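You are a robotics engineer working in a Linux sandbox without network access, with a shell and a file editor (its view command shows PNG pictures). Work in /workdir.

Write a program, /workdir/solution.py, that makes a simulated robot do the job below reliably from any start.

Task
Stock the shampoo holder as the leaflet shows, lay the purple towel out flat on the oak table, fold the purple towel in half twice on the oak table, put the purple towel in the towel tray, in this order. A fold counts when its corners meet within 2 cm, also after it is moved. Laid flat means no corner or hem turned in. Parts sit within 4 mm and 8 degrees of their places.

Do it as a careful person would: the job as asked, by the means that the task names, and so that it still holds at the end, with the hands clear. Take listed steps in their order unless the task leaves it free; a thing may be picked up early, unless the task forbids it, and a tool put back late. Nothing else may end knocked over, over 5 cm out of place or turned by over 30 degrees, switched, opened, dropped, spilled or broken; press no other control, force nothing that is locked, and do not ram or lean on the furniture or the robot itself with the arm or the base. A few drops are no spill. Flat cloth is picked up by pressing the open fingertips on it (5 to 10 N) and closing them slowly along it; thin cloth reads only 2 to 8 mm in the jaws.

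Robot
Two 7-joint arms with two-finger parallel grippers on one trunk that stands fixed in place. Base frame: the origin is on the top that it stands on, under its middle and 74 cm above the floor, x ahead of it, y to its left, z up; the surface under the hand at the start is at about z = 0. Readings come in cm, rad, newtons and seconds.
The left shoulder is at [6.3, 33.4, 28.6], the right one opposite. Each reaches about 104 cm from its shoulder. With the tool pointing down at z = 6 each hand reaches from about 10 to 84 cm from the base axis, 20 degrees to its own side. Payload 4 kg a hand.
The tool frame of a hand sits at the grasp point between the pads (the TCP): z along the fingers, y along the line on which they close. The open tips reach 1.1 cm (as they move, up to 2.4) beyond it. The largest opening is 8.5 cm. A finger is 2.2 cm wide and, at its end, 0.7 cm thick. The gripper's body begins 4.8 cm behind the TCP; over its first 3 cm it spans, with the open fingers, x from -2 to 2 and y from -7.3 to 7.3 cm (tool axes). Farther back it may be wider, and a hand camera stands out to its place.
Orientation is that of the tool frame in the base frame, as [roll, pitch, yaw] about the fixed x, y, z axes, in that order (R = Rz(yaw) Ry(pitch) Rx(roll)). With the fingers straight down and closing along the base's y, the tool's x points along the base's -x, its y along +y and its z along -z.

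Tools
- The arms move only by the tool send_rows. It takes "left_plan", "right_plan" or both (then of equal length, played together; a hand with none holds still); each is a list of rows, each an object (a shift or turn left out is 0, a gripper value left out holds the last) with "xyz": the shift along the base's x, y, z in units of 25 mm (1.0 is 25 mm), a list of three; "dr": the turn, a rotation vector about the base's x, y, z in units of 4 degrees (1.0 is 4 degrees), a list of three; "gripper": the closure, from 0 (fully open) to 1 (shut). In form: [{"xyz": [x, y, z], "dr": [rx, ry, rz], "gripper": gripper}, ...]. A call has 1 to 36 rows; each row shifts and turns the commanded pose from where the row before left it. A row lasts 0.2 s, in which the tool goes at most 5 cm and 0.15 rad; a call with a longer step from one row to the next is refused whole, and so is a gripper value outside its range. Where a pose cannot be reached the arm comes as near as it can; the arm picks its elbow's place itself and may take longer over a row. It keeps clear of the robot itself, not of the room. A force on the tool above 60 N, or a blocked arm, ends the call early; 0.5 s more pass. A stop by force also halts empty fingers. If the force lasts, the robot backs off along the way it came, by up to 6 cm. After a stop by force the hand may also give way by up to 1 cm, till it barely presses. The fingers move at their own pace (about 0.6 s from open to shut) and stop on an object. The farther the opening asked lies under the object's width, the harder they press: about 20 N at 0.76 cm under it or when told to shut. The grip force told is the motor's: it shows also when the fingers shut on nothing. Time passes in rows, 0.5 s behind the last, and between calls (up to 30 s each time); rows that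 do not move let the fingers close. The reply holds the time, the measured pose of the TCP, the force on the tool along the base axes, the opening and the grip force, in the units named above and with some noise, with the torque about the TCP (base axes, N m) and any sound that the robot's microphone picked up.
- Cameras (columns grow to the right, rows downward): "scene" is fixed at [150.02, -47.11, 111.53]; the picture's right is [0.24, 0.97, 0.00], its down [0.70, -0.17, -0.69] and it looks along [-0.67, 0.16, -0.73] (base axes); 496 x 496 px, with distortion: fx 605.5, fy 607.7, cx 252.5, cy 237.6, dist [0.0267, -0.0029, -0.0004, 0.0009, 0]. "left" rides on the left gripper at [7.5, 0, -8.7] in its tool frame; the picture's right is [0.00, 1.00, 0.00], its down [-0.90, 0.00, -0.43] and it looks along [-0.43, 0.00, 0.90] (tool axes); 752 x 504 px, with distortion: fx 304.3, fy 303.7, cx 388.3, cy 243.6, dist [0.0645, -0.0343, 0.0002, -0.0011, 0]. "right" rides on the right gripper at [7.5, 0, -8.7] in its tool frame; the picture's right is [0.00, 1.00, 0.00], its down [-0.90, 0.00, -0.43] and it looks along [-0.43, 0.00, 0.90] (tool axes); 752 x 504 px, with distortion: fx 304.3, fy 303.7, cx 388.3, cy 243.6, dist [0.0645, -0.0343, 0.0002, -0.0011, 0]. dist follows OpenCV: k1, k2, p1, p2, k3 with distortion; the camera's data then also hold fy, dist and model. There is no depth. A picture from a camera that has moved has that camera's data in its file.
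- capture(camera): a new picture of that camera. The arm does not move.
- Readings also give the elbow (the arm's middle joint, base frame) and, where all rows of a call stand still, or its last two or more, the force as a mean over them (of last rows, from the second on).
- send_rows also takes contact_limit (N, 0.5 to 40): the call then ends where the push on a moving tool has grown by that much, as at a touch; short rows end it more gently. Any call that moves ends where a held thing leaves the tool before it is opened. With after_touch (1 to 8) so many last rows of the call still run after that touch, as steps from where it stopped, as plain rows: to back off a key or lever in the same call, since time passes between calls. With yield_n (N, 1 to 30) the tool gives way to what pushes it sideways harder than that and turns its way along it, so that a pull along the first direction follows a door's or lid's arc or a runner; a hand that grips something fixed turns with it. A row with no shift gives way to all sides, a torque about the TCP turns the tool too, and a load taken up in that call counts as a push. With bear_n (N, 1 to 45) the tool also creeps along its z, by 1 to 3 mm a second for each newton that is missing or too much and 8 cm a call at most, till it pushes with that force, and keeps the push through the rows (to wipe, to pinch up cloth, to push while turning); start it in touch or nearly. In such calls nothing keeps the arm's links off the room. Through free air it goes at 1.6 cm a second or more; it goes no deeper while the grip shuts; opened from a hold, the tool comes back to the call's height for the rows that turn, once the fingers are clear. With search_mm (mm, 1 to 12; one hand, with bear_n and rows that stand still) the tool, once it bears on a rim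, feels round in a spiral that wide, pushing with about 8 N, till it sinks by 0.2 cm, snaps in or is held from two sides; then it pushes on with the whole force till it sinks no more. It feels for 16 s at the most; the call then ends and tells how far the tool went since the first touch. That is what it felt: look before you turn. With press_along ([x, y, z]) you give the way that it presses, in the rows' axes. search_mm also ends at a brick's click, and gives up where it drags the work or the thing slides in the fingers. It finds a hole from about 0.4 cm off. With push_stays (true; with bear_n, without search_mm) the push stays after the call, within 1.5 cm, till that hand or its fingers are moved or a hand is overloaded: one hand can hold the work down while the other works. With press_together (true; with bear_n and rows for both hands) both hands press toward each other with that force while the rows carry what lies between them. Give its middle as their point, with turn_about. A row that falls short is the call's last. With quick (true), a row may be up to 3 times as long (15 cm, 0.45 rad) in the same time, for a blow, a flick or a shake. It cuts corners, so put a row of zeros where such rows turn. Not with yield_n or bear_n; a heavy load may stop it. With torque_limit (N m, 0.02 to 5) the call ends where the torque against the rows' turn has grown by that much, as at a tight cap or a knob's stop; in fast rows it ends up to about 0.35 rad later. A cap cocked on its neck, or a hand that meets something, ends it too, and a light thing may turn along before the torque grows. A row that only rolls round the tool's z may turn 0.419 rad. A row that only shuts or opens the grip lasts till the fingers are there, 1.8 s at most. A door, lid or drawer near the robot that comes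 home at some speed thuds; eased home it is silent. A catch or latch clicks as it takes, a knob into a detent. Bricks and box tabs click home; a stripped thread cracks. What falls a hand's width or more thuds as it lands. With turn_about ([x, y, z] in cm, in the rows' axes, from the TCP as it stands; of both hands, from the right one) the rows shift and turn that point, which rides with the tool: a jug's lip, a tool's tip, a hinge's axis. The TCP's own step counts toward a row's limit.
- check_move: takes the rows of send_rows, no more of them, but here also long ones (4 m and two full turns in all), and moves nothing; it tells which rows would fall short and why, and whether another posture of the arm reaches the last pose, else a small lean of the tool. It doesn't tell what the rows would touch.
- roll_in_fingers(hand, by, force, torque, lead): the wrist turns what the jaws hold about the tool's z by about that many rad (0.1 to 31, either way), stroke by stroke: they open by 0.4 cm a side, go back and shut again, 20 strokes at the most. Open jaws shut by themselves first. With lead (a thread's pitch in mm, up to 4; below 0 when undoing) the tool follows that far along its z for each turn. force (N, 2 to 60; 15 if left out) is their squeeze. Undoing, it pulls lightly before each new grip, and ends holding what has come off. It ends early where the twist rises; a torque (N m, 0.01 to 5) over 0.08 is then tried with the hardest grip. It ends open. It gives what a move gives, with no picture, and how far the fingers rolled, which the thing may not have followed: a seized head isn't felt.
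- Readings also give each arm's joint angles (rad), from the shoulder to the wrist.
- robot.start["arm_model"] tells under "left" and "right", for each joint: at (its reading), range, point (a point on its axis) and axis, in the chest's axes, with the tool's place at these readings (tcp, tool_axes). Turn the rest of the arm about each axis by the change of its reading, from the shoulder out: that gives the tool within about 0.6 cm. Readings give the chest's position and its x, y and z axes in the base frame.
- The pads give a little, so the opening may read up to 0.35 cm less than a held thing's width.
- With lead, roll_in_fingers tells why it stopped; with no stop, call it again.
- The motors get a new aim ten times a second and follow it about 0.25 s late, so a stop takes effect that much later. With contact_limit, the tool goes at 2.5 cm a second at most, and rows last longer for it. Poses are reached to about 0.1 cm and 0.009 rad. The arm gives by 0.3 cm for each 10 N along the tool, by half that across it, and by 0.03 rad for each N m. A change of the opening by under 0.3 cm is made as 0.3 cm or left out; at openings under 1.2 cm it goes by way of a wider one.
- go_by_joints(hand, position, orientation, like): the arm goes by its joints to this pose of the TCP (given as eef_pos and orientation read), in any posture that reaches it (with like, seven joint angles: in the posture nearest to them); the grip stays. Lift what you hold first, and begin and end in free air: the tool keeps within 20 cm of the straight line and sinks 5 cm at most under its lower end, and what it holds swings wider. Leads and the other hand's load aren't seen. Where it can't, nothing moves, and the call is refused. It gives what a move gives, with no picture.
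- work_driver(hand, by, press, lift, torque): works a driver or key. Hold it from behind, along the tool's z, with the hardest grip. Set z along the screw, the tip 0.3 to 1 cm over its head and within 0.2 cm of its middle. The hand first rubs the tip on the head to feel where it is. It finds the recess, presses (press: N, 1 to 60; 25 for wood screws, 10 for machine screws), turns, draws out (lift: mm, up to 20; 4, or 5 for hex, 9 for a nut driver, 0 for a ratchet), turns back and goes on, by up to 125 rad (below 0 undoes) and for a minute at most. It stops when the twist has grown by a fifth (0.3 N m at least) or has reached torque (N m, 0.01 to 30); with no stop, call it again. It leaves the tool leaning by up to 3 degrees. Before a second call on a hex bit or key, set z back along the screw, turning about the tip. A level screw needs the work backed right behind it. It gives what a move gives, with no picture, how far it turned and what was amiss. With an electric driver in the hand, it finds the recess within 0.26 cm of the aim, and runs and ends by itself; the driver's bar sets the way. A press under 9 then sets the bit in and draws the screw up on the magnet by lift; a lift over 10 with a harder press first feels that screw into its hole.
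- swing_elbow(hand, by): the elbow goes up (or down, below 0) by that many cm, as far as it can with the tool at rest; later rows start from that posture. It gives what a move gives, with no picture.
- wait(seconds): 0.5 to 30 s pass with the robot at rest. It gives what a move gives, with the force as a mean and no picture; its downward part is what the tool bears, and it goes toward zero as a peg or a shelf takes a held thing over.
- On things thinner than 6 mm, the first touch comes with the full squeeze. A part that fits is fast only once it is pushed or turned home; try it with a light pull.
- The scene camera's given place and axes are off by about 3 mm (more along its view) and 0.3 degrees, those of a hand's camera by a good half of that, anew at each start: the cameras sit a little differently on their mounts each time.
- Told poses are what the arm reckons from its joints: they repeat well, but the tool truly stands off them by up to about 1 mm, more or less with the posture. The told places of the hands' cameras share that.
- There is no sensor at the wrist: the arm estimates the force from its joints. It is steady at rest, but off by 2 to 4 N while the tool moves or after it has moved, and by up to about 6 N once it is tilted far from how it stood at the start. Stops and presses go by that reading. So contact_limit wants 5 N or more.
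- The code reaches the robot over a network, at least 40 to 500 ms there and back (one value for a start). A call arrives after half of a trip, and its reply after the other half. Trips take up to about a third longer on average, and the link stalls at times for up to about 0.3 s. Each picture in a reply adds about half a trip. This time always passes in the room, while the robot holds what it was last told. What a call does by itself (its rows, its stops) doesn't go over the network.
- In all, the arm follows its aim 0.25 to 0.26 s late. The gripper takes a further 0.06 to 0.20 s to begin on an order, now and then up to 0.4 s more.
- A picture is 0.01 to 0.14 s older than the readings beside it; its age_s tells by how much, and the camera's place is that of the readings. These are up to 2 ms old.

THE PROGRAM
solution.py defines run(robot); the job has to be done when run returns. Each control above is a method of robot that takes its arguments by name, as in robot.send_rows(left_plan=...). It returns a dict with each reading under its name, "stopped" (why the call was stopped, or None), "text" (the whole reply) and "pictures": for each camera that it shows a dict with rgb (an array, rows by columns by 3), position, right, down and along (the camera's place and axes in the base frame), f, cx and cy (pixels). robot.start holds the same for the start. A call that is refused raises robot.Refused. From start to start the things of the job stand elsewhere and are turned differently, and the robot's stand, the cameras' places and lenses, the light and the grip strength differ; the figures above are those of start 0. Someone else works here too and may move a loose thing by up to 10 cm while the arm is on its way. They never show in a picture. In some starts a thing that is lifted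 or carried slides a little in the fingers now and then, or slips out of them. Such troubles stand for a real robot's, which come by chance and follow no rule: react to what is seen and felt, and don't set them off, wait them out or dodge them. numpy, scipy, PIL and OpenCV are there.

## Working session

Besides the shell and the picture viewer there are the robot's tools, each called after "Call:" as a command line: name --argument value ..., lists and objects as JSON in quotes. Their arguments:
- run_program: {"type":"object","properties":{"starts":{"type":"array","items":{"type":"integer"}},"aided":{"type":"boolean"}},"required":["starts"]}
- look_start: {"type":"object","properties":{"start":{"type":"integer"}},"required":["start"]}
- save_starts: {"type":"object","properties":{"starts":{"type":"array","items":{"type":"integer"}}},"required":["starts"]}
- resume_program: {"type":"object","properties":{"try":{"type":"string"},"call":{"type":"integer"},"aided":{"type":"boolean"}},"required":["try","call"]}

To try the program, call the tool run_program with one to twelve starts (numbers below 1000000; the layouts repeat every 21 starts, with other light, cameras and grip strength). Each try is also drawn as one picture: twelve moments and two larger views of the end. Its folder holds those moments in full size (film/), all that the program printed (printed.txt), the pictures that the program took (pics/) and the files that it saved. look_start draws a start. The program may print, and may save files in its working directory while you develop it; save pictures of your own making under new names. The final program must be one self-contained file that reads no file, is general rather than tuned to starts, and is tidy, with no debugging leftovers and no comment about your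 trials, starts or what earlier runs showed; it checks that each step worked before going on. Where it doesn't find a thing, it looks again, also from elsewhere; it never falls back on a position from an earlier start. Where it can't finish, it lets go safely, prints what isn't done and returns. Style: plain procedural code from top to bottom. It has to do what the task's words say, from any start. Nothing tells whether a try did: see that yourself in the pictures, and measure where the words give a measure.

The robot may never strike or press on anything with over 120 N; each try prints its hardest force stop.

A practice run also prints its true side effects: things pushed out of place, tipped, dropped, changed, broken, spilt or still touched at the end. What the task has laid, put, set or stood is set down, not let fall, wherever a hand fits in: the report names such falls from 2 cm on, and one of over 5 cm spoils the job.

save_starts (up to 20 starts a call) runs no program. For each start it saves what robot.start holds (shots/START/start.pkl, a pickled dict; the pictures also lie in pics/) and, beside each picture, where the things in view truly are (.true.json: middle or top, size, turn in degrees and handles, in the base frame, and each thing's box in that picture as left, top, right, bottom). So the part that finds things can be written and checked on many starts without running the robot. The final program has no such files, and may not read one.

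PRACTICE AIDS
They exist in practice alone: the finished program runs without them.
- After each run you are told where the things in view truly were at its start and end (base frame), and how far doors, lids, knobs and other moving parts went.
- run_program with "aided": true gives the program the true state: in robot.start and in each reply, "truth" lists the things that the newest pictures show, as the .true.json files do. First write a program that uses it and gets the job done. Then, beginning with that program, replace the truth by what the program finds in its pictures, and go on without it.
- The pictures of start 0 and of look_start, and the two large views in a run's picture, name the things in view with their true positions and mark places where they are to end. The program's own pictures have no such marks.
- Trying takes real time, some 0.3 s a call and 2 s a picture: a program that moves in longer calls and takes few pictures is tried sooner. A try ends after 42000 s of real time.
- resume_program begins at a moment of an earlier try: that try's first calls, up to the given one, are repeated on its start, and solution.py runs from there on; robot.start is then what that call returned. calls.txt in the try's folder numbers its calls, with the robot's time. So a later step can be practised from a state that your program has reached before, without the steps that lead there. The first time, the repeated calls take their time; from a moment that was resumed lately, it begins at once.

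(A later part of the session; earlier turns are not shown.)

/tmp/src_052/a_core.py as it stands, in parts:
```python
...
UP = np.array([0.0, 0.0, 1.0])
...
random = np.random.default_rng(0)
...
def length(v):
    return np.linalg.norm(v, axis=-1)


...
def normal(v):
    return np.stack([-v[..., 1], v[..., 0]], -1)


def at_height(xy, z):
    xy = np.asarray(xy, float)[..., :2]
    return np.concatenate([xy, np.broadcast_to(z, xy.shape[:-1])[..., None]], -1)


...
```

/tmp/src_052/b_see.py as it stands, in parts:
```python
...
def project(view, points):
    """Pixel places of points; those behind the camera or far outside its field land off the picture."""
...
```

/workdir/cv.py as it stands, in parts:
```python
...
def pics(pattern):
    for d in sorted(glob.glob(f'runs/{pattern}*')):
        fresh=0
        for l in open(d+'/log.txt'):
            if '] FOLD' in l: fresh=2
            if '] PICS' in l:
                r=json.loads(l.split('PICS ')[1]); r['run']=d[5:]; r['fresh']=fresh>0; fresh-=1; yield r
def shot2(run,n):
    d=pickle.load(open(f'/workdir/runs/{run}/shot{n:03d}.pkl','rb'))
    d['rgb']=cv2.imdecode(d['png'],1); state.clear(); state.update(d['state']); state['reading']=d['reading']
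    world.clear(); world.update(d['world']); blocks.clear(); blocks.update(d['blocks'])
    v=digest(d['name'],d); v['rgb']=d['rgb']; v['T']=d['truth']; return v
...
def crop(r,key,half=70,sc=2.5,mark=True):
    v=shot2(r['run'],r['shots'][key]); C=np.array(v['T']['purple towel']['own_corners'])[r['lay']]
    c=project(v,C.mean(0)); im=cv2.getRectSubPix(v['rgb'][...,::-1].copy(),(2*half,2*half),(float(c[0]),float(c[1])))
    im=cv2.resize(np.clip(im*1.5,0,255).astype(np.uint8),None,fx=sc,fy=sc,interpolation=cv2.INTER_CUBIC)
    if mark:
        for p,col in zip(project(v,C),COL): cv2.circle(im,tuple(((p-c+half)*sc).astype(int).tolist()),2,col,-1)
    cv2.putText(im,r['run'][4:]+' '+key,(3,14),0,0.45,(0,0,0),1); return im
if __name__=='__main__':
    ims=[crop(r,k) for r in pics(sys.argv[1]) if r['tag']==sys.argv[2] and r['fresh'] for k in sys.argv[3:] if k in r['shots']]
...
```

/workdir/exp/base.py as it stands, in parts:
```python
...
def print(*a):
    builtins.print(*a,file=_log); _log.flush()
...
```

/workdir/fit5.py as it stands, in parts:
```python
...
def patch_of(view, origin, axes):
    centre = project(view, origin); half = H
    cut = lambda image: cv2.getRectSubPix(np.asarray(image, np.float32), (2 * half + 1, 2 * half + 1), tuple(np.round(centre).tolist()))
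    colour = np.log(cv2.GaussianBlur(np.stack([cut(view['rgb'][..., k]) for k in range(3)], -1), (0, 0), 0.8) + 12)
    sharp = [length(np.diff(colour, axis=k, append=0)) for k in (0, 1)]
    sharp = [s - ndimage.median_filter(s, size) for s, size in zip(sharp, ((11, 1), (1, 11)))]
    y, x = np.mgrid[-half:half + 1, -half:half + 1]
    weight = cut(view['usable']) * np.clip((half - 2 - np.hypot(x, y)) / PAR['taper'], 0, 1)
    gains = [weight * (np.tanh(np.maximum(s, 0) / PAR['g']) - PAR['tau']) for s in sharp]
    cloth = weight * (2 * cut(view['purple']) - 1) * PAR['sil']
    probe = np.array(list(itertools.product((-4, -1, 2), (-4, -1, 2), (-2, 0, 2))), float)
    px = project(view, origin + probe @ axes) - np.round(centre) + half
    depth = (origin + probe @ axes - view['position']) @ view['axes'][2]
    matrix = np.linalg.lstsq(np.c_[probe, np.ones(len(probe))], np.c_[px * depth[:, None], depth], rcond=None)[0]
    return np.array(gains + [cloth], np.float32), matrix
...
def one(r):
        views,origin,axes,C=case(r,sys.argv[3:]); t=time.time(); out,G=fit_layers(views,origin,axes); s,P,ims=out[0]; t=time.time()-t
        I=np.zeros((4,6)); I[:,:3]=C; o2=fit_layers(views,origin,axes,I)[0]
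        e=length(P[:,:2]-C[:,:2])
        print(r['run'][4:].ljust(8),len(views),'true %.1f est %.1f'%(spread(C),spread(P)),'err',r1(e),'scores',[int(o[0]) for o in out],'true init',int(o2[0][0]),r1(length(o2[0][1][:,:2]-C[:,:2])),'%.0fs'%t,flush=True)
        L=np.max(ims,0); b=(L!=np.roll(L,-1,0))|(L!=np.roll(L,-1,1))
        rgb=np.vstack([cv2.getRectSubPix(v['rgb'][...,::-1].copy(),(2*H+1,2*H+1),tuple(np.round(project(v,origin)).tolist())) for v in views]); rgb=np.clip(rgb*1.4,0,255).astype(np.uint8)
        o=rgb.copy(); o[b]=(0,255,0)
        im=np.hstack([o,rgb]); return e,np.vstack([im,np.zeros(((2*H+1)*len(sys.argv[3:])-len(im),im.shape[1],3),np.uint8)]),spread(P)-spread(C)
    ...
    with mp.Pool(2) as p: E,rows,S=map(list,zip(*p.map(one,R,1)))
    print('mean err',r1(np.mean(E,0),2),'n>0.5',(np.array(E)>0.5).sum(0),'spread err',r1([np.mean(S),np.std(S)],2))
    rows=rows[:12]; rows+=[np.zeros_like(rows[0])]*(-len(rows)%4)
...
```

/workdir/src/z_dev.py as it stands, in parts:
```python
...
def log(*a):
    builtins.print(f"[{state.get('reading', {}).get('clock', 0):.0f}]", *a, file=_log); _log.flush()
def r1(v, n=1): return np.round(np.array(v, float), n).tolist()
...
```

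View /workdir/v/m.png

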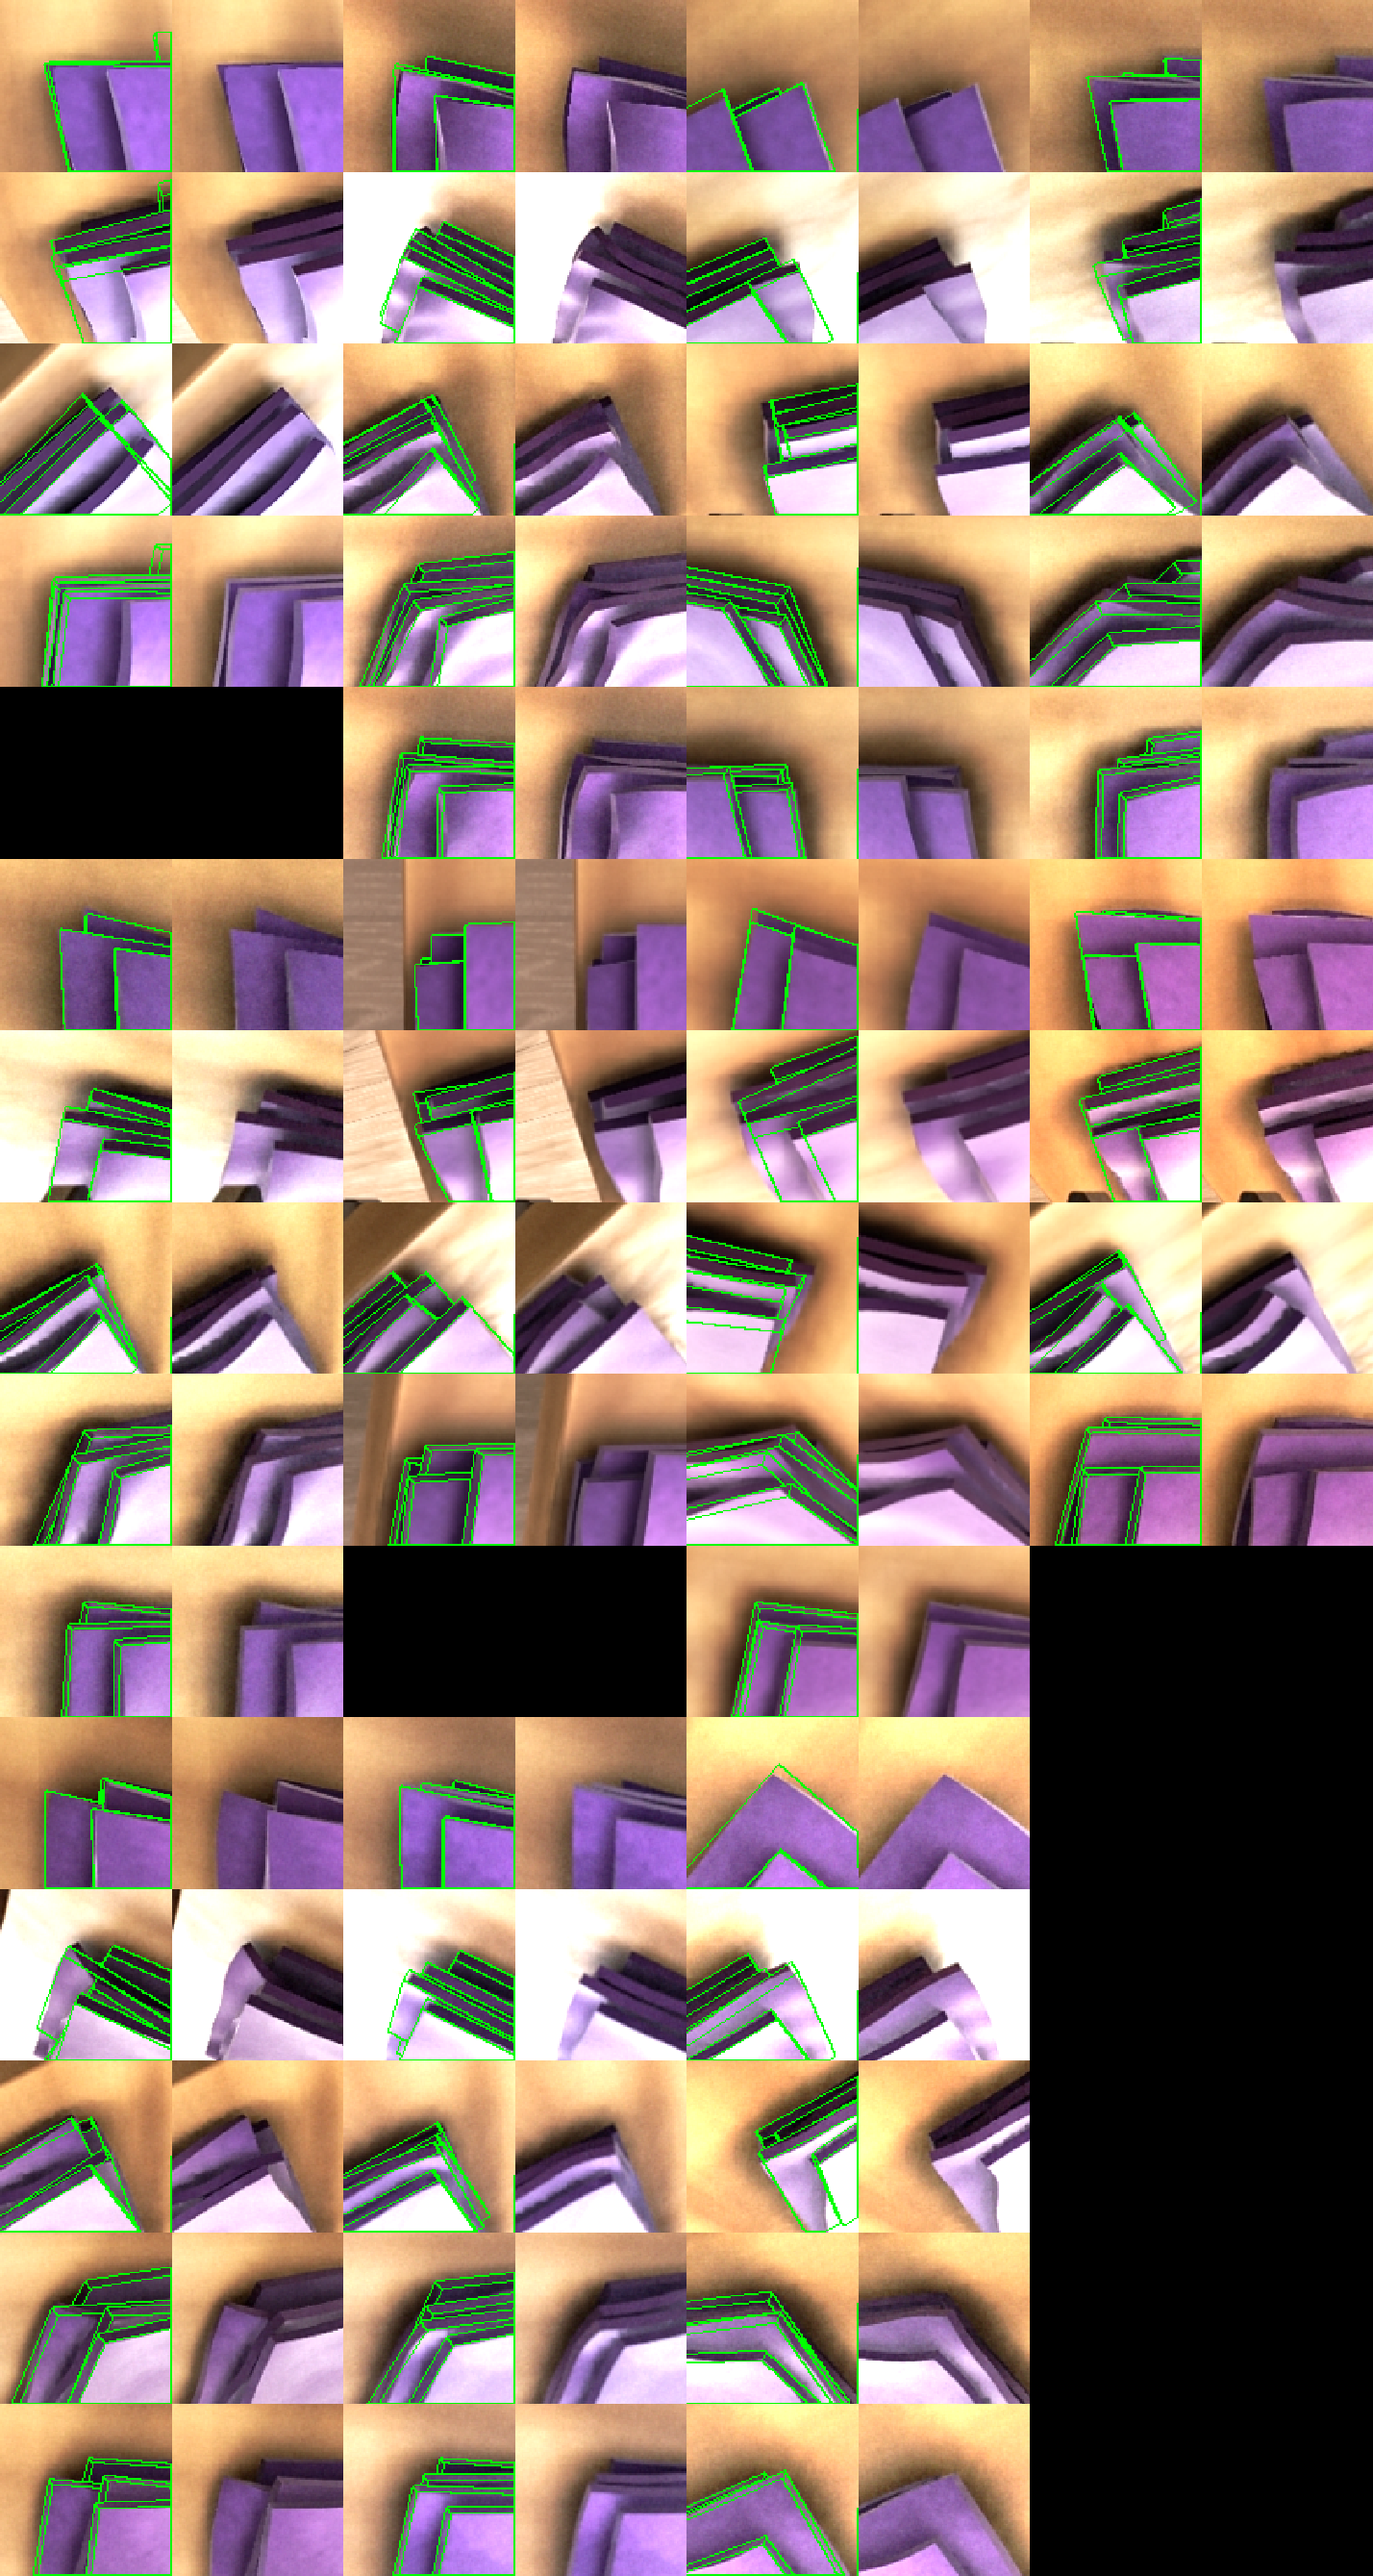

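```bash
cd /workdir; cat > fit6.py <<'EOF'
from cv import *
import sys
H=int(os.environ.get('H',52)); PAR=dict(tau=0.3,sil=0.12,prior=1.0,n=300,pop=10,gen=6,g=0.12,T=3.0,gap=100.0,taper=14,th=0.24,sh=1.5,bend=0.25,skew=0.15,leg=2.2,rim=1,uv=1.2,blur=0.8)
PAR.update(eval(os.environ.get('PAR','{}')))
def patch_of(view, origin, axes):
    centre = np.round(project(view, origin)); half = H
    cut = lambda image: cv2.getRectSubPix(np.asarray(image, np.float32), (2 * half + 1, 2 * half + 1), tuple(centre.tolist()))
    colour = np.log(cv2.GaussianBlur(np.stack([cut(view['rgb'][..., k]) for k in range(3)], -1), (0, 0), PAR['blur']) + 12)
    sharp = [length(np.diff(colour, axis=k, append=0)) for k in (0, 1)]
    sharp = [s - ndimage.median_filter(s, size) for s, size in zip(sharp, ((11, 1), (1, 11)))]
    y, x = np.mgrid[-half:half + 1, -half:half + 1]
    weight = cut(view['usable']) * np.clip((half - 2 - np.hypot(x, y)) / PAR['taper'], 0, 1)
    near = cv2.dilate(cut(view['purple']), np.ones((5, 5)))
    gains = [weight * (near * np.tanh(np.maximum(s, 0) / PAR['g']) - PAR['tau']) for s in sharp]
    cloth = cut(view['usable']) * (2 * cut(view['purple']) - 1); cloth = np.minimum(cloth, weight * cloth) * PAR['sil']
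    probe = np.array(list(itertools.product((-4, -1, 2), (-4, -1, 2), (-2, 0, 2))), float)
    px = project(view, origin + probe @ axes) - centre + half
    depth = (origin + probe @ axes - view['position']) @ view['axes'][2]
    matrix = np.linalg.lstsq(np.c_[probe, np.ones(len(probe))], np.c_[px * depth[:, None], depth], rcond=None)[0]
    return np.array(gains + [cloth], np.float32), matrix
a=PAR['leg']
SLAB=np.array([(u,v,z) for z in (PAR['th'],-PAR['th']) for u,v in ((0,0),(0,-a),(0,-9),(-9,-9),(-9,0),(-a,0))],float)
FACES=np.array([(0,1,7,6),(1,2,8,7),(0,5,11,6),(5,4,10,11)])
mode=lambda w,ax: np.tile(np.outer(w,np.eye(3)[ax]),(2,1)).ravel()
one_=np.ones(6); A=np.array([0,1,9/a,9/a,0,0]); B=np.array([0,0,0,9/a,9/a,1]); A2=np.array([0,0,1,1,0,0])*(9-a)/a; B2=np.array([0,0,0,1,1,0])*(9-a)/a
b,s=PAR['bend'],PAR['skew']
MODES=np.array([PAR['uv']*mode(one_,0),PAR['uv']*mode(one_,1),0.35*mode(one_,2),0.3*mode(A,2),0.3*mode(B,2),s*mode(A,0),s*mode(B,1),b*mode(A2,2),b*mode(B2,2),b/2*mode(A2,0),b/2*mode(B2,1)])
NOM=SLAB+(np.arange(4)*0.6-0.85)[:,None,None]*UP
def shape(P): return NOM+(P[:4]@MODES).reshape(4,-1,3)
def corners(P): return shape(P)[:,0]-PAR['th']*UP
def fit_layers(views, origin, axes, init=None):
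    patches=[patch_of(v,origin,axes) for v in views]; side=2*H+1; N=len(views)
    G=np.concatenate([p[0] for p in patches],1); M=np.array([p[1] for p in patches]); K=len(MODES)
    def draw(P):
        q=shape(P).reshape(-1,3)@M[:,:3]+M[:,3:]
        px=np.round(16*(q[...,:2]/q[...,2:]+PAR['sh']*P[4:,:N].T[:,None])).astype(np.int32).reshape(N,4,-1,2); F=px[:,:,FACES].copy()
        im=np.zeros((N,side,side),np.uint8)
        for i in range(N):
            for k in range(4):
                for j in range(4): cv2.fillConvexPoly(im[i],F[i,k,j],3*k+j//2+1,shift=4)
                cv2.fillConvexPoly(im[i],px[i,k,:6],3*k+3,shift=4)
        return im.reshape(-1,side)
    def score(P,G):
        L=draw(P)
        s=np.vdot(G[0,:-1],L[1:]!=L[:-1])+np.vdot(G[1,:,:-1],L[:,1:]!=L[:,:-1])+np.vdot(G[2],L>0)
        return s-N*(PAR['prior']*(P**2).sum()+PAR['gap']*np.maximum(0.45-np.diff(corners(P)[:,2]),0).sum())
    Gs=[np.array([cv2.GaussianBlur(cv2.dilate(g,np.ones((d,d))) if i<2 else g,(0,0),s) for i,g in enumerate(G)]) for s,d in ((1.5,3),(0.8,1),(0.4,1))]
    def anneal(P,Gp,T,n,big):
        cur=score(P,Gp)
        for it in range(n):
            Q=P.copy(); k=it%5 if it%5<4 else 4+it%2; Q[k]+=random.normal(0,big,K)*np.exp(random.uniform(-3,0))*(random.random(K)<0.35)*(1 if k<4 else 2*(np.arange(K)<N))
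            s=score(Q,Gp)
            if s>cur-T*(1-it/n)*random.exponential(): P,cur=Q,s
        return cur,P
    n=PAR['n']; key=lambda o:-o[0]
    if init is not None: return [anneal(anneal(init,Gs[1],1,3*n,0.4)[1],Gs[2],0.3,2*n,0.3)],draw
    pop=[anneal(anneal(random.normal(0,0.6,(6,K))*(np.arange(K)<2)*(np.arange(6)<4)[:,None],Gs[0],PAR['T'],n,1.5)[1],Gs[1],1.5,n,1.0) for _ in range(PAR['pop'])]
    for g in range(PAR['gen']*PAR['pop']):
        i=random.integers(len(pop)); cur,P=pop[i]; donors=np.concatenate([p[1][:4] for p in pop]); best=(-1e9,)
        k=g%4
        for j,d in enumerate(donors):
            Q=P.copy(); Q[k]=d; Q[k,2]=d[2] if j%4==k else P[k,2]
            if length(Q[k,:2]-P[k,:2])<0.25: continue
            s=score(Q,Gs[0])+8*random.normal()
            if s>best[0]: best=(s,Q)
        if len(best)<2: continue
        pop[i]=min(pop[i],anneal(best[1],Gs[1],1.5,n,1.0),key=key)
        if g%(2*PAR['pop'])==2*PAR['pop']-1: pop=sorted(pop,key=key); pop[-len(pop)//3:]=pop[:-(-len(pop)//3)]
    pop=sorted((anneal(p[1],Gs[2],0.5,2*n,0.4) for p in sorted(pop,key=key)[:3]),key=key)
    return pop,draw
def spread(C): return length(C[:,None,:2]-C[:,:2]).max()
def case(r,keys):
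    views=[shot2(r['run'],r['shots'][k]) for k in keys if k in r['shots']]
    W=np.array(r['ways']); axes=np.vstack([at_height(W,0.0),UP]); origin=at_height(np.array(r['corner'])-0.7*W[0]-0.5*W[1],r['floor']+1.2)
    C=(np.array(views[0]['T']['purple towel']['own_corners'])[r['lay']]-origin)@axes.T
    return views,origin,axes,C
def one(r):
        views,origin,axes,C=case(r,sys.argv[3:]); t=time.time(); out,draw=fit_layers(views,origin,axes); s,P=out[0]; t=time.time()-t
        I=np.zeros((6,len(MODES))); I[:4,:3]=(C-corners(I))/(PAR['uv'],PAR['uv'],0.35); o2=fit_layers(views,origin,axes,I)[0]
        def err(P): d=(corners(P)-C)[:,:2]; return length(d-np.median(d,0))
        e=err(P)
        if not os.environ.get('Q'): print(r['run'][4:].ljust(8),len(views),'true %.1f est %.1f'%(spread(C),spread(corners(P))),'err',r1(e),'scores',[int(o[0]) for o in out],'true init',int(o2[0][0]),r1(err(o2[0][1])),'%.0fs'%t,flush=True)
        L=draw(P); b=(L!=np.roll(L,-1,0))|(L!=np.roll(L,-1,1))
        rgb=np.vstack([cv2.getRectSubPix(v['rgb'][...,::-1].copy(),(2*H+1,2*H+1),tuple(np.round(project(v,origin)).tolist())) for v in views]); rgb=np.clip(rgb*1.4,0,255).astype(np.uint8)
        o=rgb.copy(); o[b]=(0,255,0)
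        im=np.hstack([o,rgb]); return e,np.vstack([im,np.zeros(((2*H+1)*len(sys.argv[3:])-len(im),im.shape[1],3),np.uint8)]),spread(corners(P))-spread(C)
if __name__=='__main__':
    import multiprocessing as mp; cv2.setNumThreads(1)
    R=[r for r in pics(sys.argv[1]) if r['tag']==sys.argv[2] and (r['fresh'] or os.environ.get('ALL'))]
    with mp.Pool(2) as p: E,rows,S=map(list,zip(*p.map(one,R,1)))
    print(os.environ.get('PAR'),len(E),'mean err',r1(np.mean(E,0),2),'n>0.5',(np.array(E)>0.5).sum(0),'spread err',r1([np.mean(S),np.std(S)],2))
    rows=[rows[i] for i in np.argsort(-np.max(E,1))[:4]]
    cv2.imwrite('v/m.png',cv2.resize(np.hstack(rows),None,fx=1.7,fy=1.7,interpolation=cv2.INTER_NEAREST))
EOF
export OMP_NUM_THREADS=1 OPENBLAS_NUM_THREADS=1; time timeout 550 python3 fit6.py 053 table 45_89 90_28 0_28 45_33 2>&1 | tail -30;  time timeout 550 python3 fit6.py 053 tray 45_89 45_60 90_40 2>&1 | tail -30
```

```text
start0   3 true 1.6 est 1.4 err [0.8, 0.3, 0.2, 1.5] scores [1373, 1373, 1347] true init 1125 [0.7, 0.4, 0.4, 0.4] 6s
start1   4 true 1.2 est 1.2 err [0.1, 0.2, 0.1, 0.1] scores [1931, 1927, 1918] true init 1823 [0.2, 0.3, 0.2, 0.0] 7s
start12  4 true 2.1 est 2.0 err [0.9, 0.1, 0.1, 0.1] scores [1274, 1261, 1253] true init 1212 [1.2, 0.1, 0.1, 0.1] 6s
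start13  4 true 2.2 est 1.6 err [2.1, 0.2, 0.1, 0.1] scores [1379, 1379, 1362] true init 1292 [0.2, 0.1, 0.1, 0.1] 6s
start13  4 true 1.5 est 1.5 err [0.4, 0.1, 0.1, 0.2] scores [1471, 1462, 1431] true init 1341 [0.5, 0.2, 0.2, 0.1] 7s
start18  3 true 1.9 est 1.9 err [0.2, 0.1, 0.1, 0.0] scores [1065, 1059, 1058] true init 1065 [0.3, 0.0, 0.1, 0.0] 5s
start5   3 true 1.6 est 1.6 err [0.0, 0.1, 1.6, 0.0] scores [1268, 1262, 1257] true init 1254 [0.2, 0.1, 0.5, 0.1] 5s
start19  4 true 1.4 est 1.3 err [0.7, 0.1, 1.1, 0.2] scores [1679, 1670, 1654] true init 1574 [0.2, 0.0, 0.1, 0.0] 7s
start6   4 true 1.5 est 1.6 err [0.1, 0.2, 0.1, 0.1] scores [1568, 1568, 1561] true init 1601 [0.1, 0.2, 0.0, 0.0] 7s
start8   4 true 1.3 est 1.6 err [0.3, 0.1, 0.0, 0.0] scores [1609, 1589, 1580] true init 1589 [0.1, 0.2, 0.1, 0.0] 7s
start9   4 true 2.1 est 2.0 err [0.5, 0.7, 0.0, 0.0] scores [1457, 1454, 1440] true init 1359 [0.1, 0.1, 0.1, 0.1] 7s
None 11 mean err [0.56, 0.21, 0.31, 0.22] n>0.5 [4 1 2 1] spread err [-0.07, 0.18]
start0   3 true 2.5 est 2.4 err [0.4, 0.1, 0.1, 0.1] scores [745, 736, 728] true init 666 [0.5, 0.3, 0.1, 0.2] 5s
start1   3 true 3.0 est 1.3 err [0.1, 0.1, 0.2, 2.5] scores [1234, 1219, 1212] true init 1263 [0.2, 0.0, 0.1, 0.2] 5s
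start12  3 true 2.5 est 2.6 err [0.5, 0.2, 0.1, 0.1] scores [181, 180, 175] true init 123 [0.6, 0.1, 0.1, 0.4] 5s
start13  3 true 0.5 est 1.5 err [1.0, 0.2, 0.1, 0.6] scores [976, 973, 957] true init 886 [0.2, 0.1, 0.1, 0.5] 5s
start18  2 true 2.6 est 1.5 err [0.3, 0.3, 2.2, 2.3] scores [523, 520, 511] true init 418 [0.1, 0.2, 0.1, 0.1] 4s
start13  3 true 2.0 est 1.9 err [0.7, 1.6, 0.4, 1.7] scores [736, 732, 709] true init 663 [1.7, 0.1, 0.1, 0.2] 5s
start19  2 true 0.8 est 1.4 err [0.4, 0.2, 1.4, 0.0] scores [740, 739, 735] true init 685 [0.8, 0.2, 0.1, 0.1] 4s
start5   2 true 2.6 est 2.1 err [0.2, 0.2, 1.3, 2.0] scores [1119, 1117, 1093] true init 1037 [0.1, 0.1, 1.4, 0.2] 4s
start6   3 true 2.5 est 1.8 err [0.1, 0.1, 0.6, 1.0] scores [1020, 1012, 1007] true init 988 [0.1, 0.1, 0.0, 0.2] 5s
start8   3 true 2.2 est 0.3 err [0.1, 0.3, 0.2, 1.9] scores [1179, 1170, 1148] true init 1090 [0.2, 0.2, 0.4, 0.1] 5s
start9   1 true 2.3 est 2.2 err [0.3, 0.0, 2.1, 0.0] scores [478, 474, 473] true init 458 [0.1, 0.1, 0.1, 0.1] 2s
None 11 mean err [0.37, 0.3, 0.8, 1.12] n>0.5 [2 1 5 7] spread err [-0.42, 0.84]
real	0m41.753s
user	1m15.612s
sys	0m0.490s

real	0m28.462s
user	0m54.598s
sys	0m0.406s
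```

```bash
cd /workdir; python3 - <<'EOF'
s=open('fit6.py').read()
s=s.replace("""    gains = [weight * (near * np.tanh(np.maximum(s, 0) / PAR['g']) - PAR['tau']) for s in sharp]
""","""    thin = [weight * near * np.tanh(np.maximum(s - PAR['floor'], 0) / PAR['g']) * (s >= ndimage.maximum_filter1d(s, 3, axis=k)) for k, s in enumerate(sharp)]
    gains = thin + [weight]
""")
s=s.replace("""        s=np.vdot(G[0,:-1],L[1:]!=L[:-1])+np.vdot(G[1,:,:-1],L[:,1:]!=L[:,:-1])+np.vdot(G[2],L>0)
""","""        s=np.vdot(G[2],L>0)
        for E,miss,kernels,B in zip(G[0],G[1],G[3],(cv2.compare(L,np.roll(L,-1,0),cv2.CMP_NE),cv2.compare(L,np.roll(L,-1,1),cv2.CMP_NE))):
            s+=(sum(cv2.dilate(B,kernel).ravel()[E[0]]@E[1] for kernel in kernels)/len(kernels)-np.vdot(miss,B))/255
""")
s=s.replace("""    Gs=[np.array([cv2.GaussianBlur(cv2.dilate(g,np.ones((d,d))) if i<2 else g,(0,0),s) for i,g in enumerate(G)]) for s,d in ((1.5,3),(0.8,1),(0.4,1))]
""","""    Gs=[]; E=[(np.flatnonzero(g),g[g!=0]) for g in G[:2]]
    for ds in PAR['ds']:
        kernels=[[np.ones((d,1),np.uint8) for d in ds],[np.ones((1,d),np.uint8) for d in ds]]
        Gs.append((E,[PAR['tau']*np.maximum(G[2]-PAR['ex']*np.mean([cv2.dilate(g,k) for k in ks],0),0)+PAR['base']*G[2] for g,ks in zip(G[:2],kernels)],G[3],kernels))
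""")
s=s.replace("blur=0.8)","blur=0.8,floor=0.01,ds=((3,7),(1,3),(1,3)),ex=2.0,base=0.0)").replace("g=0.12","g=0.08").replace("tau=0.3","tau=0.25")
open('fit7.py','w').write(s)
EOF
export OMP_NUM_THREADS=1 OPENBLAS_NUM_THREADS=1; time timeout 550 python3 fit7.py 053 table 45_89 90_28 0_28 45_33 2>&1 | tail -30;  time timeout 550 python3 fit7.py 053 tray 45_89 45_60 90_40 2>&1 | tail -30
```

```text
start0   3 true 1.6 est 1.6 err [0.8, 0.0, 0.0, 0.1] scores [1501, 1489, 1489] true init 1296 [0.8, 0.6, 0.2, 0.2] 7s
start1   4 true 1.2 est 1.3 err [0.1, 0.2, 0.1, 0.2] scores [2247, 2245, 2240] true init 2092 [0.1, 0.0, 0.2, 0.1] 8s
start12  4 true 2.1 est 1.8 err [1.2, 0.4, 0.2, 0.2] scores [1457, 1447, 1418] true init 1475 [0.9, 0.1, 0.0, 0.0] 8s
start13  4 true 2.2 est 1.6 err [1.7, 0.3, 0.1, 0.1] scores [1527, 1523, 1518] true init 1508 [0.0, 0.0, 0.3, 0.0] 8s
start18  3 true 1.9 est 1.7 err [0.2, 0.2, 0.3, 0.1] scores [1000, 995, 990] true init 1119 [0.2, 0.0, 0.1, 0.0] 7s
start13  4 true 1.5 est 1.4 err [0.7, 0.9, 1.7, 0.3] scores [1605, 1602, 1578] true init 1516 [0.4, 0.4, 0.2, 0.3] 9s
start5   3 true 1.6 est 1.7 err [0.4, 0.1, 0.1, 0.0] scores [1401, 1395, 1374] true init 1349 [0.4, 0.1, 0.1, 0.1] 7s
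start19  4 true 1.4 est 1.0 err [0.6, 0.2, 0.4, 0.1] scores [1819, 1799, 1796] true init 1766 [0.1, 0.0, 0.1, 0.3] 8s
start6   4 true 1.5 est 1.7 err [0.1, 0.2, 0.0, 0.1] scores [1872, 1868, 1867] true init 1746 [0.1, 0.1, 0.1, 0.1] 9s
start8   4 true 1.3 est 1.4 err [0.1, 0.4, 0.0, 0.1] scores [1889, 1879, 1856] true init 1843 [0.0, 0.2, 0.1, 0.1] 8s
start9   4 true 2.1 est 2.1 err [0.0, 0.4, 0.1, 0.0] scores [1679, 1671, 1668] true init 1582 [0.0, 0.1, 0.2, 0.0] 8s
None 11 mean err [0.53, 0.31, 0.27, 0.12] n>0.5 [5 1 1 0] spread err [-0.09, 0.23]
start0   3 true 2.5 est 2.3 err [0.9, 0.3, 0.1, 0.3] scores [914, 896, 891] true init 808 [0.4, 1.0, 0.2, 0.2] 7s
start1   3 true 3.0 est 2.9 err [0.1, 0.0, 0.1, 0.1] scores [1568, 1550, 1534] true init 1334 [0.2, 0.1, 0.2, 0.2] 7s
start12  3 true 2.5 est 2.5 err [0.3, 0.2, 1.6, 0.0] scores [259, 259, 257] true init 244 [0.6, 0.0, 0.0, 0.3] 7s
start13  3 true 0.5 est 1.2 err [0.0, 1.0, 0.0, 0.2] scores [1152, 1150, 1138] true init 1038 [0.1, 0.1, 0.2, 0.3] 7s
start18  2 true 2.6 est 1.6 err [0.2, 0.2, 1.5, 2.9] scores [548, 548, 547] true init 512 [0.1, 0.1, 0.1, 1.2] 5s
start13  3 true 2.0 est 1.8 err [0.5, 1.9, 0.6, 1.3] scores [870, 849, 825] true init 778 [1.9, 0.1, 0.1, 0.2] 7s
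start19  2 true 0.8 est 0.8 err [0.1, 0.3, 0.7, 0.1] scores [800, 796, 793] true init 785 [0.0, 0.1, 0.1, 0.1] 5s
start5   2 true 2.6 est 1.9 err [0.2, 0.2, 1.3, 1.9] scores [1255, 1252, 1243] true init 1160 [0.1, 0.1, 0.1, 0.1] 5s
start6   3 true 2.5 est 1.7 err [0.1, 0.1, 0.5, 1.1] scores [1160, 1156, 1143] true init 1136 [0.1, 0.1, 0.0, 0.0] 7s
start8   3 true 2.2 est 1.1 err [1.2, 0.1, 0.2, 1.8] scores [1327, 1314, 1312] true init 1325 [0.4, 0.1, 0.1, 0.2] 7s
start9   1 true 2.3 est 2.4 err [0.2, 2.5, 0.0, 0.0] scores [466, 466, 466] true init 471 [0.6, 0.1, 0.1, 0.1] 4s
None 11 mean err [0.35, 0.62, 0.6, 0.88] n>0.5 [3 3 6 5] spread err [-0.31, 0.52]
real	0m52.764s
user	1m35.813s
sys	0m0.616s

real	0m38.773s
user	1m13.383s
sys	0m0.418s
```

View /workdir/v/m.png

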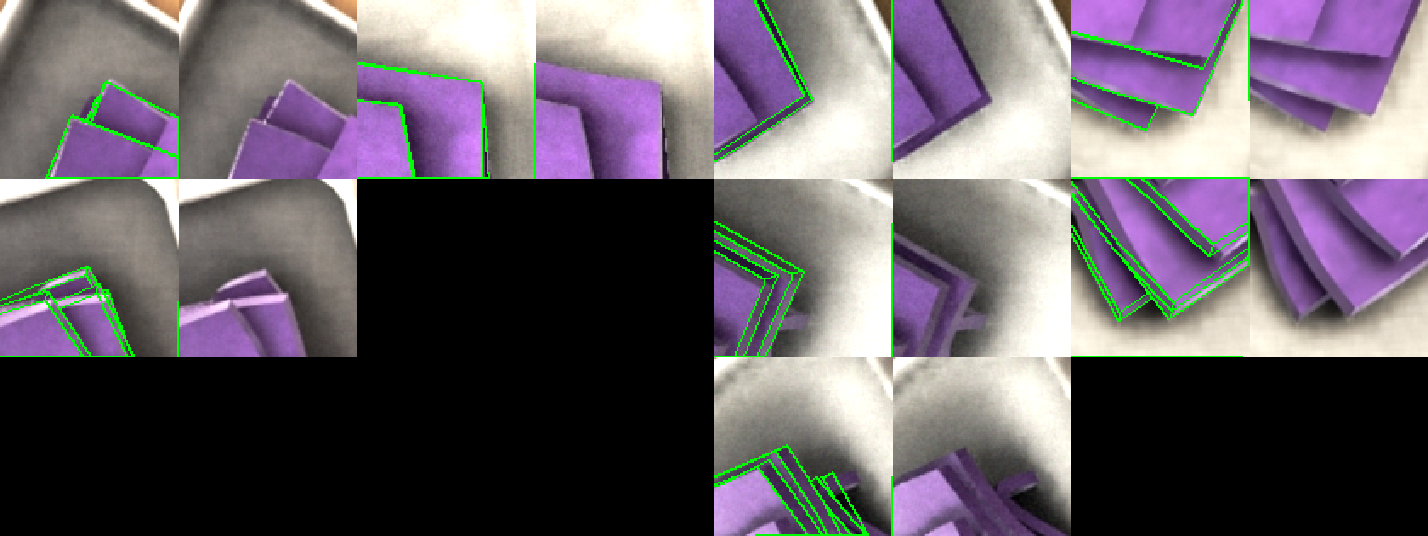

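```bash
cd /workdir; sed -i "s/np.array(r\['corner'\])-0.7\*W\[0\]-0.5\*W\[1\]/np.array(r['corner'])-1.2*W[0]-0.8*W[1]/" fit7.py; cat > scan.sh <<'EOF'
export OMP_NUM_THREADS=1 OPENBLAS_NUM_THREADS=1 Q=1 ALL=1
for h in 64; do for p in "{}" "dict(bend=0.08,skew=0.1)" "dict(tau=0.45)" "dict(tau=0.12)" "dict(sil=0.3)" "dict(prior=3)" "dict(g=0.04)" "dict(g=0.16)" "dict(ds=((3,7),(1,3),(1,)))" "dict(sh=0.5)" "dict(taper=35)" "dict(pop=16,gen=8)" "dict(base=0.1)" "dict(blur=0.5)"; do
H=$h PAR=$p python3 fit7.py 053 table 45_89 90_28 0_28 45_33 45_60; H=$h PAR=$p python3 fit7.py 053 tray 45_89 45_60 90_40; done; done
EOF
nohup bash scan.sh > scan.txt 2>&1 &
grep -h "] FOLD\|] REC" runs/053*/log.txt | head -3 | cut -c1-900; grep -h REP runs/054*/log.txt | head -20
```

```text
[789] FOLD {"v2": 4.5, "w": [0.77], "ways": [[0.7036, 0.7106], [0.7106, -0.7036]], "C": [[[56.4, -2.3, 1.2], [38.1, 16.7, 0.3], [7.9, -14.6, 0.3], [25.8, -32.3, 1.2]], [[56.3, -2.0, 0.9], [56.8, -1.2, 2.0], [26.8, -32.0, 2.3], [26.3, -32.7, 0.9]], [[56.4, -2.2, 0.3], [57.1, -1.6, 0.8], [56.9, -1.7, 1.4], [55.9, -2.6, 2.1]]]}
[902] REC {"stays": 1, "v3": 2.6, "tw": 6.5, "tv": 2.5, "rel": 0, "hand": "right", "C": [[[0.0, 0.0, 0.3], [0.92, 0.08, 0.8], [0.71, 0.0, 1.4], [-0.64, -0.07, 2.1]], [[0.0, 0.0, 0.3], [0.64, 0.22, 0.6], [0.99, 0.15, 1.1], [-0.49, -0.21, 2.5]], [[0.0, 0.0, 0.7], [0.57, 0.0, 1.1], [0.71, 0.0, 1.6], [-0.7, -0.43, 2.8]], [[0.0, 0.0, 1.0], [1.06, 0.08, 0.7], [5.44, 0.67, 1.5], [3.74, 1.08, 3.7]], [[0.0, 0.0, 1.0], [1.06, 0.22, 0.7], [5.37, 0.74, 1.4], [3.67, 1.15, 3.7]], [[0.0, 0.0, 0.7], [1.2, 0.5, 1.0], [1.13, 1.0, 1.5], [-1.21, 1.34, 2.5]], [[0.0, 0.0, 0.7], [1.25, 0.35, 0.9], [1.24, 0.85, 1.5], [-0.96, 1.54, 2.6]]], "w": [8.48, 1.84, 1.84, 8.52, 1.6, 1.56, 8.52], "lean": [[0.28, -0.49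], [0.01, 0.0], [0.01, 0.0], [0.0, 0.0], [0.29, -0.2], [0.2, -0.2], [-0.02, 0.17]], "top": [3.6, 5.7, 6.1, 5.0, 5.0, 5.3, 5.2], "tag": ["start", "shut", "down", "free", "tshut", "pulled", "end"], "box": [[22.
[402] FOLD {"v2": 4.5, "w": [0.67], "ways": [[-0.0393, 0.9992], [0.9992, 0.0393]], "C": [[[43.1, 62.3, 0.3], [17.5, 60.2, 1.9], [18.7, 17.6, 0.6], [45.1, 19.7, 1.0]], [[43.9, 62.7, 0.3], [43.4, 63.2, 0.7], [45.6, 20.7, 0.9], [44.5, 19.3, 1.0]], [[44.0, 62.4, 0.3], [43.4, 62.9, 0.4], [43.3, 63.0, 1.7], [42.8, 62.1, 2.2]]]}
[294] REP start   1.4 u   0.5   0.5  -0.9  v  -0.6  -0.5  -0.5  z   0.3   0.8   1.5   2.1 top 3.4 open 0.27 at  30.7 -22.0 w 5.52
[322] REP down    1.8 u   0.5   0.7  -0.1  v  -0.6  -0.7  -1.8  z   2.3   3.7   4.4   6.0 top 8.2 open 0.2 at  16.1   6.7 w 1.47
[326] REP free    2.5 u   1.0   2.0   2.3  v  -0.6  -0.6  -1.1  z   0.3   0.5   0.8   2.1 top 5.7 open 0.23 at  17.5   6.8 w 5.52
[328] REP seen    2.5 u   1.0   2.0   2.3  v  -0.6  -0.6  -1.1  z   0.3   0.5   0.8   2.1 top 5.7 open 0.23 at  17.5   6.8 w 5.52
[352] REP tugged  1.8 u   0.2  -0.2  -1.6  v  -0.8  -0.7  -0.7  z   0.7   1.4   2.0   2.5 top 3.9 open 0.26 at  12.2   4.7 w 5.52
[354] REP tugged  1.8 u   0.2  -0.2  -1.6  v  -0.8  -0.7  -0.7  z   0.7   1.4   2.0   2.5 top 3.9 open 0.26 at  12.2   4.7 w 5.52
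[372] REP pats    1.6 u   0.2  -0.2  -1.4  v  -0.8  -0.7  -0.8  z   0.7   1.4   1.9   2.5 top 3.8 open 0.26 at  11.9   5.3 w 5.52
[372] REP pats    1.6 u   0.2  -0.2  -1.4  v  -0.8  -0.7  -0.8  z   0.7   1.4   1.9   2.5 top 3.8 open 0.26 at  11.9   5.3 w 5.52
[379] REP drag    1.2 u   0.6   0.7  -0.5  v  -0.7  -0.5  -0.4  z   0.7   1.3   1.9   2.5 top 3.6 open 0.26 at  11.9   5.3 w 4.0
```

```bash
cd /workdir; cat scan.txt; grep -h "drag by" runs/054*/log.txt | head -3; for f in runs/053*/log.txt; do head -3000 $f | grep -B1 "] sizes" | grep -v '^--' | sed -e 's/.*gaps/gaps/' | paste - - | cut -c1-200 | head -4; done
```

```text
[379] drag by [1.06, 0.42]
gaps 01:0.8 32:1.2 03:43.0 12:43.6 02:43.9 13:42.7	[452] sizes [[44.13, 44.32], [13.45, 13.0]] 0.95 tray -18.43
gaps 01:0.9 32:0.9 03:43.0 12:42.9 02:43.8 13:42.1	[747] sizes [[43.84, 43.6], [13.27, 13.34]] 0.942 tray -32.76
gaps 01:0.9 32:1.3 03:0.2 12:0.6 02:1.6 13:0.7	[789] sizes [[21.67, 22.46], [13.22, 13.23]] 0.957 tray -32.07
gaps 01:1.8 32:0.7 03:42.6 12:43.4 02:42.0 13:43.9	[376] sizes [[44.2, 43.89], [13.09, 12.91]] 0.94 tray -22.94
gaps 01:1.0 32:0.8 03:0.1 12:1.2 02:0.9 13:1.0	[402] sizes [[21.32, 22.15], [13.16, 13.09]] 0.964 tray -23.06
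gaps 01:0.4 32:0.9 03:42.4 12:43.4 02:43.3 13:42.5	[275] sizes [[42.94, 42.94], [12.81, 12.97]] 0.938 tray -23.49
gaps 01:0.0 32:2.1 03:0.7 12:1.4 02:1.4 13:0.7	[301] sizes [[21.17, 22.38], [13.4, 13.12]] 0.943 tray -23.44
gaps 01:2.6 32:1.7 03:42.3 12:42.8 02:40.7 13:44.4	[260] sizes [[44.43, 44.4], [13.11, 12.75]] 0.923 tray -23.29
gaps 01:0.7 32:1.5 03:0.7 12:2.2 02:2.2 13:0.8	[287] sizes [[21.04, 22.5], [13.18, 12.99]] 0.947 tray -23.08
gaps 01:0.9 32:1.1 03:43.2 12:42.8 02:42.5 13:43.6	[754] sizes [[43.2, 43.51], [13.02, 12.61]] 0.921 tray -24.11
gaps 01:0.8 32:1.5 03:0.5 12:1.1 02:1.1 13:1.3	[778] sizes [[21.18, 22.37], [13.28, 13.15]] 0.926 tray -24.82
gaps 01:0.4 32:1.3 03:42.4 12:43.8 02:43.4 13:42.8	[317] sizes [[43.89, 43.3], [12.85, 13.26]] 0.938 tray -31.09
gaps 01:0.9 32:1.9 03:1.0 12:1.7 02:1.0 13:0.2	[361] sizes [[21.37, 22.2], [13.57, 13.62]] 0.962 tray -31.82
gaps 01:1.6 32:1.4 03:43.3 12:43.1 02:44.7 13:41.7	[421] sizes [[43.31, 43.72], [12.98, 12.97]] 0.95 tray -27.81
gaps 01:1.0 32:1.3 03:0.7 12:0.4 02:1.1 13:1.4	[444] sizes [[21.11, 22.37], [12.83, 12.95]] 0.944 tray -20.69
gaps 01:0.7 32:1.2 03:43.4 12:42.9 02:42.2 13:44.0	[588] sizes [[43.84, 43.37], [12.86, 12.74]] 0.934 tray -33.13
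gaps 01:0.6 32:1.6 03:1.2 12:1.3 02:1.6 13:1.6	[631] sizes [[21.08, 21.96], [13.03, 13.59]] 0.927 tray -33.5
gaps 01:2.3 32:1.5 03:42.2 12:42.9 02:40.9 13:44.2	[265] sizes [[44.15, 43.79], [13.04, 12.58]] 0.927 tray -23.75
gaps 01:0.8 32:1.5 03:1.3 12:1.0 02:0.2 13:1.0	[294] sizes [[21.05, 21.93], [13.54, 12.72]] 0.927 tray -23.74
gaps 01:1.1 32:1.5 03:43.1 12:43.5 02:44.4 13:42.2	[270] sizes [[44.2, 44.22], [13.23, 12.94]] 0.929 tray -23.68
gaps 01:0.8 32:1.3 03:0.5 12:1.1 02:0.9 13:1.3	[301] sizes [[21.7, 22.72], [13.23, 13.34]] 0.958 tray -23.61
gaps 01:0.0 32:2.0 03:42.5 12:43.4 02:43.4 13:42.5	[340] sizes [[42.65, 42.97], [12.89, 13.0]] 0.929 tray -23.53
gaps 01:0.0 32:2.1 03:1.0 12:1.3 02:1.3 13:1.0	[374] sizes [[21.24, 22.31], [13.16, 12.92]] 0.95 tray -23.42
```

```bash
cd /workdir; grep -h "TROUBLE" runs/02[0-8]*/log.txt | sed -e 's/^\[[0-9]*\] //' -e 's/\[.*//' | sort | uniq -c | sort -rn | head -20; grep -l "holder was not found" runs/026*/log.txt; ls runs | sed 's/_.*//' | uniq -c | tr '\n' ' '; df -h /workdir | tail -1
```

```text
     47 TROUBLE the right hand did not arrive
     43 TROUBLE the left hand did not arrive
     38 TROUBLE the right hand did not arrive 
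     28 TROUBLE there is no room to take the scalp brush 
     19 TROUBLE the towel is not in the fingers
     12 TROUBLE there is no room to take the rinse bottle 
     10 TROUBLE there is no room to take the tonic bottle 
      8 TROUBLE the right hand has no free way
      8 TROUBLE the holder was not found
      3 TROUBLE the towel slipped
      3 TROUBLE the towel is not where it was
      3 TROUBLE send_rows was refused: row 8 steps farther than a row can; nothing moved
      2 TROUBLE the scalp brush is not in the fingers 
      2 TROUBLE the scalp brush is no longer where it was 
      2 TROUBLE the left hand has no free way
      1 TROUBLE the rinse bottle is no longer where it was 
      1 TROUBLE the mask tub is no longer where it was 
      1 TROUBLE send_rows was refused: row 9 steps farther than a row can; nothing moved
runs/026_start82/log.txt
      1 003       1 004       1 005       4 006       1 007       1 008       1 009       1 010       1 011       1 012       1 013       1 014       1 015       1 016       1 017       1 018      11 019       4 020      10 021       4 022       6 023       4 024       1 025      12 026      12 027      12 028      12 029       1 030       1 031       1 032      12 033       1 034       1 035       1 036       1 037       1 038       1 039       1 040       1 041       1 042       1 043       1 044       1 045       1 046       1 047       1 048       1 049       1 050       1 051       1 052      12 053       1 054 /dev/vda        252G   11G   72G  13% /
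```

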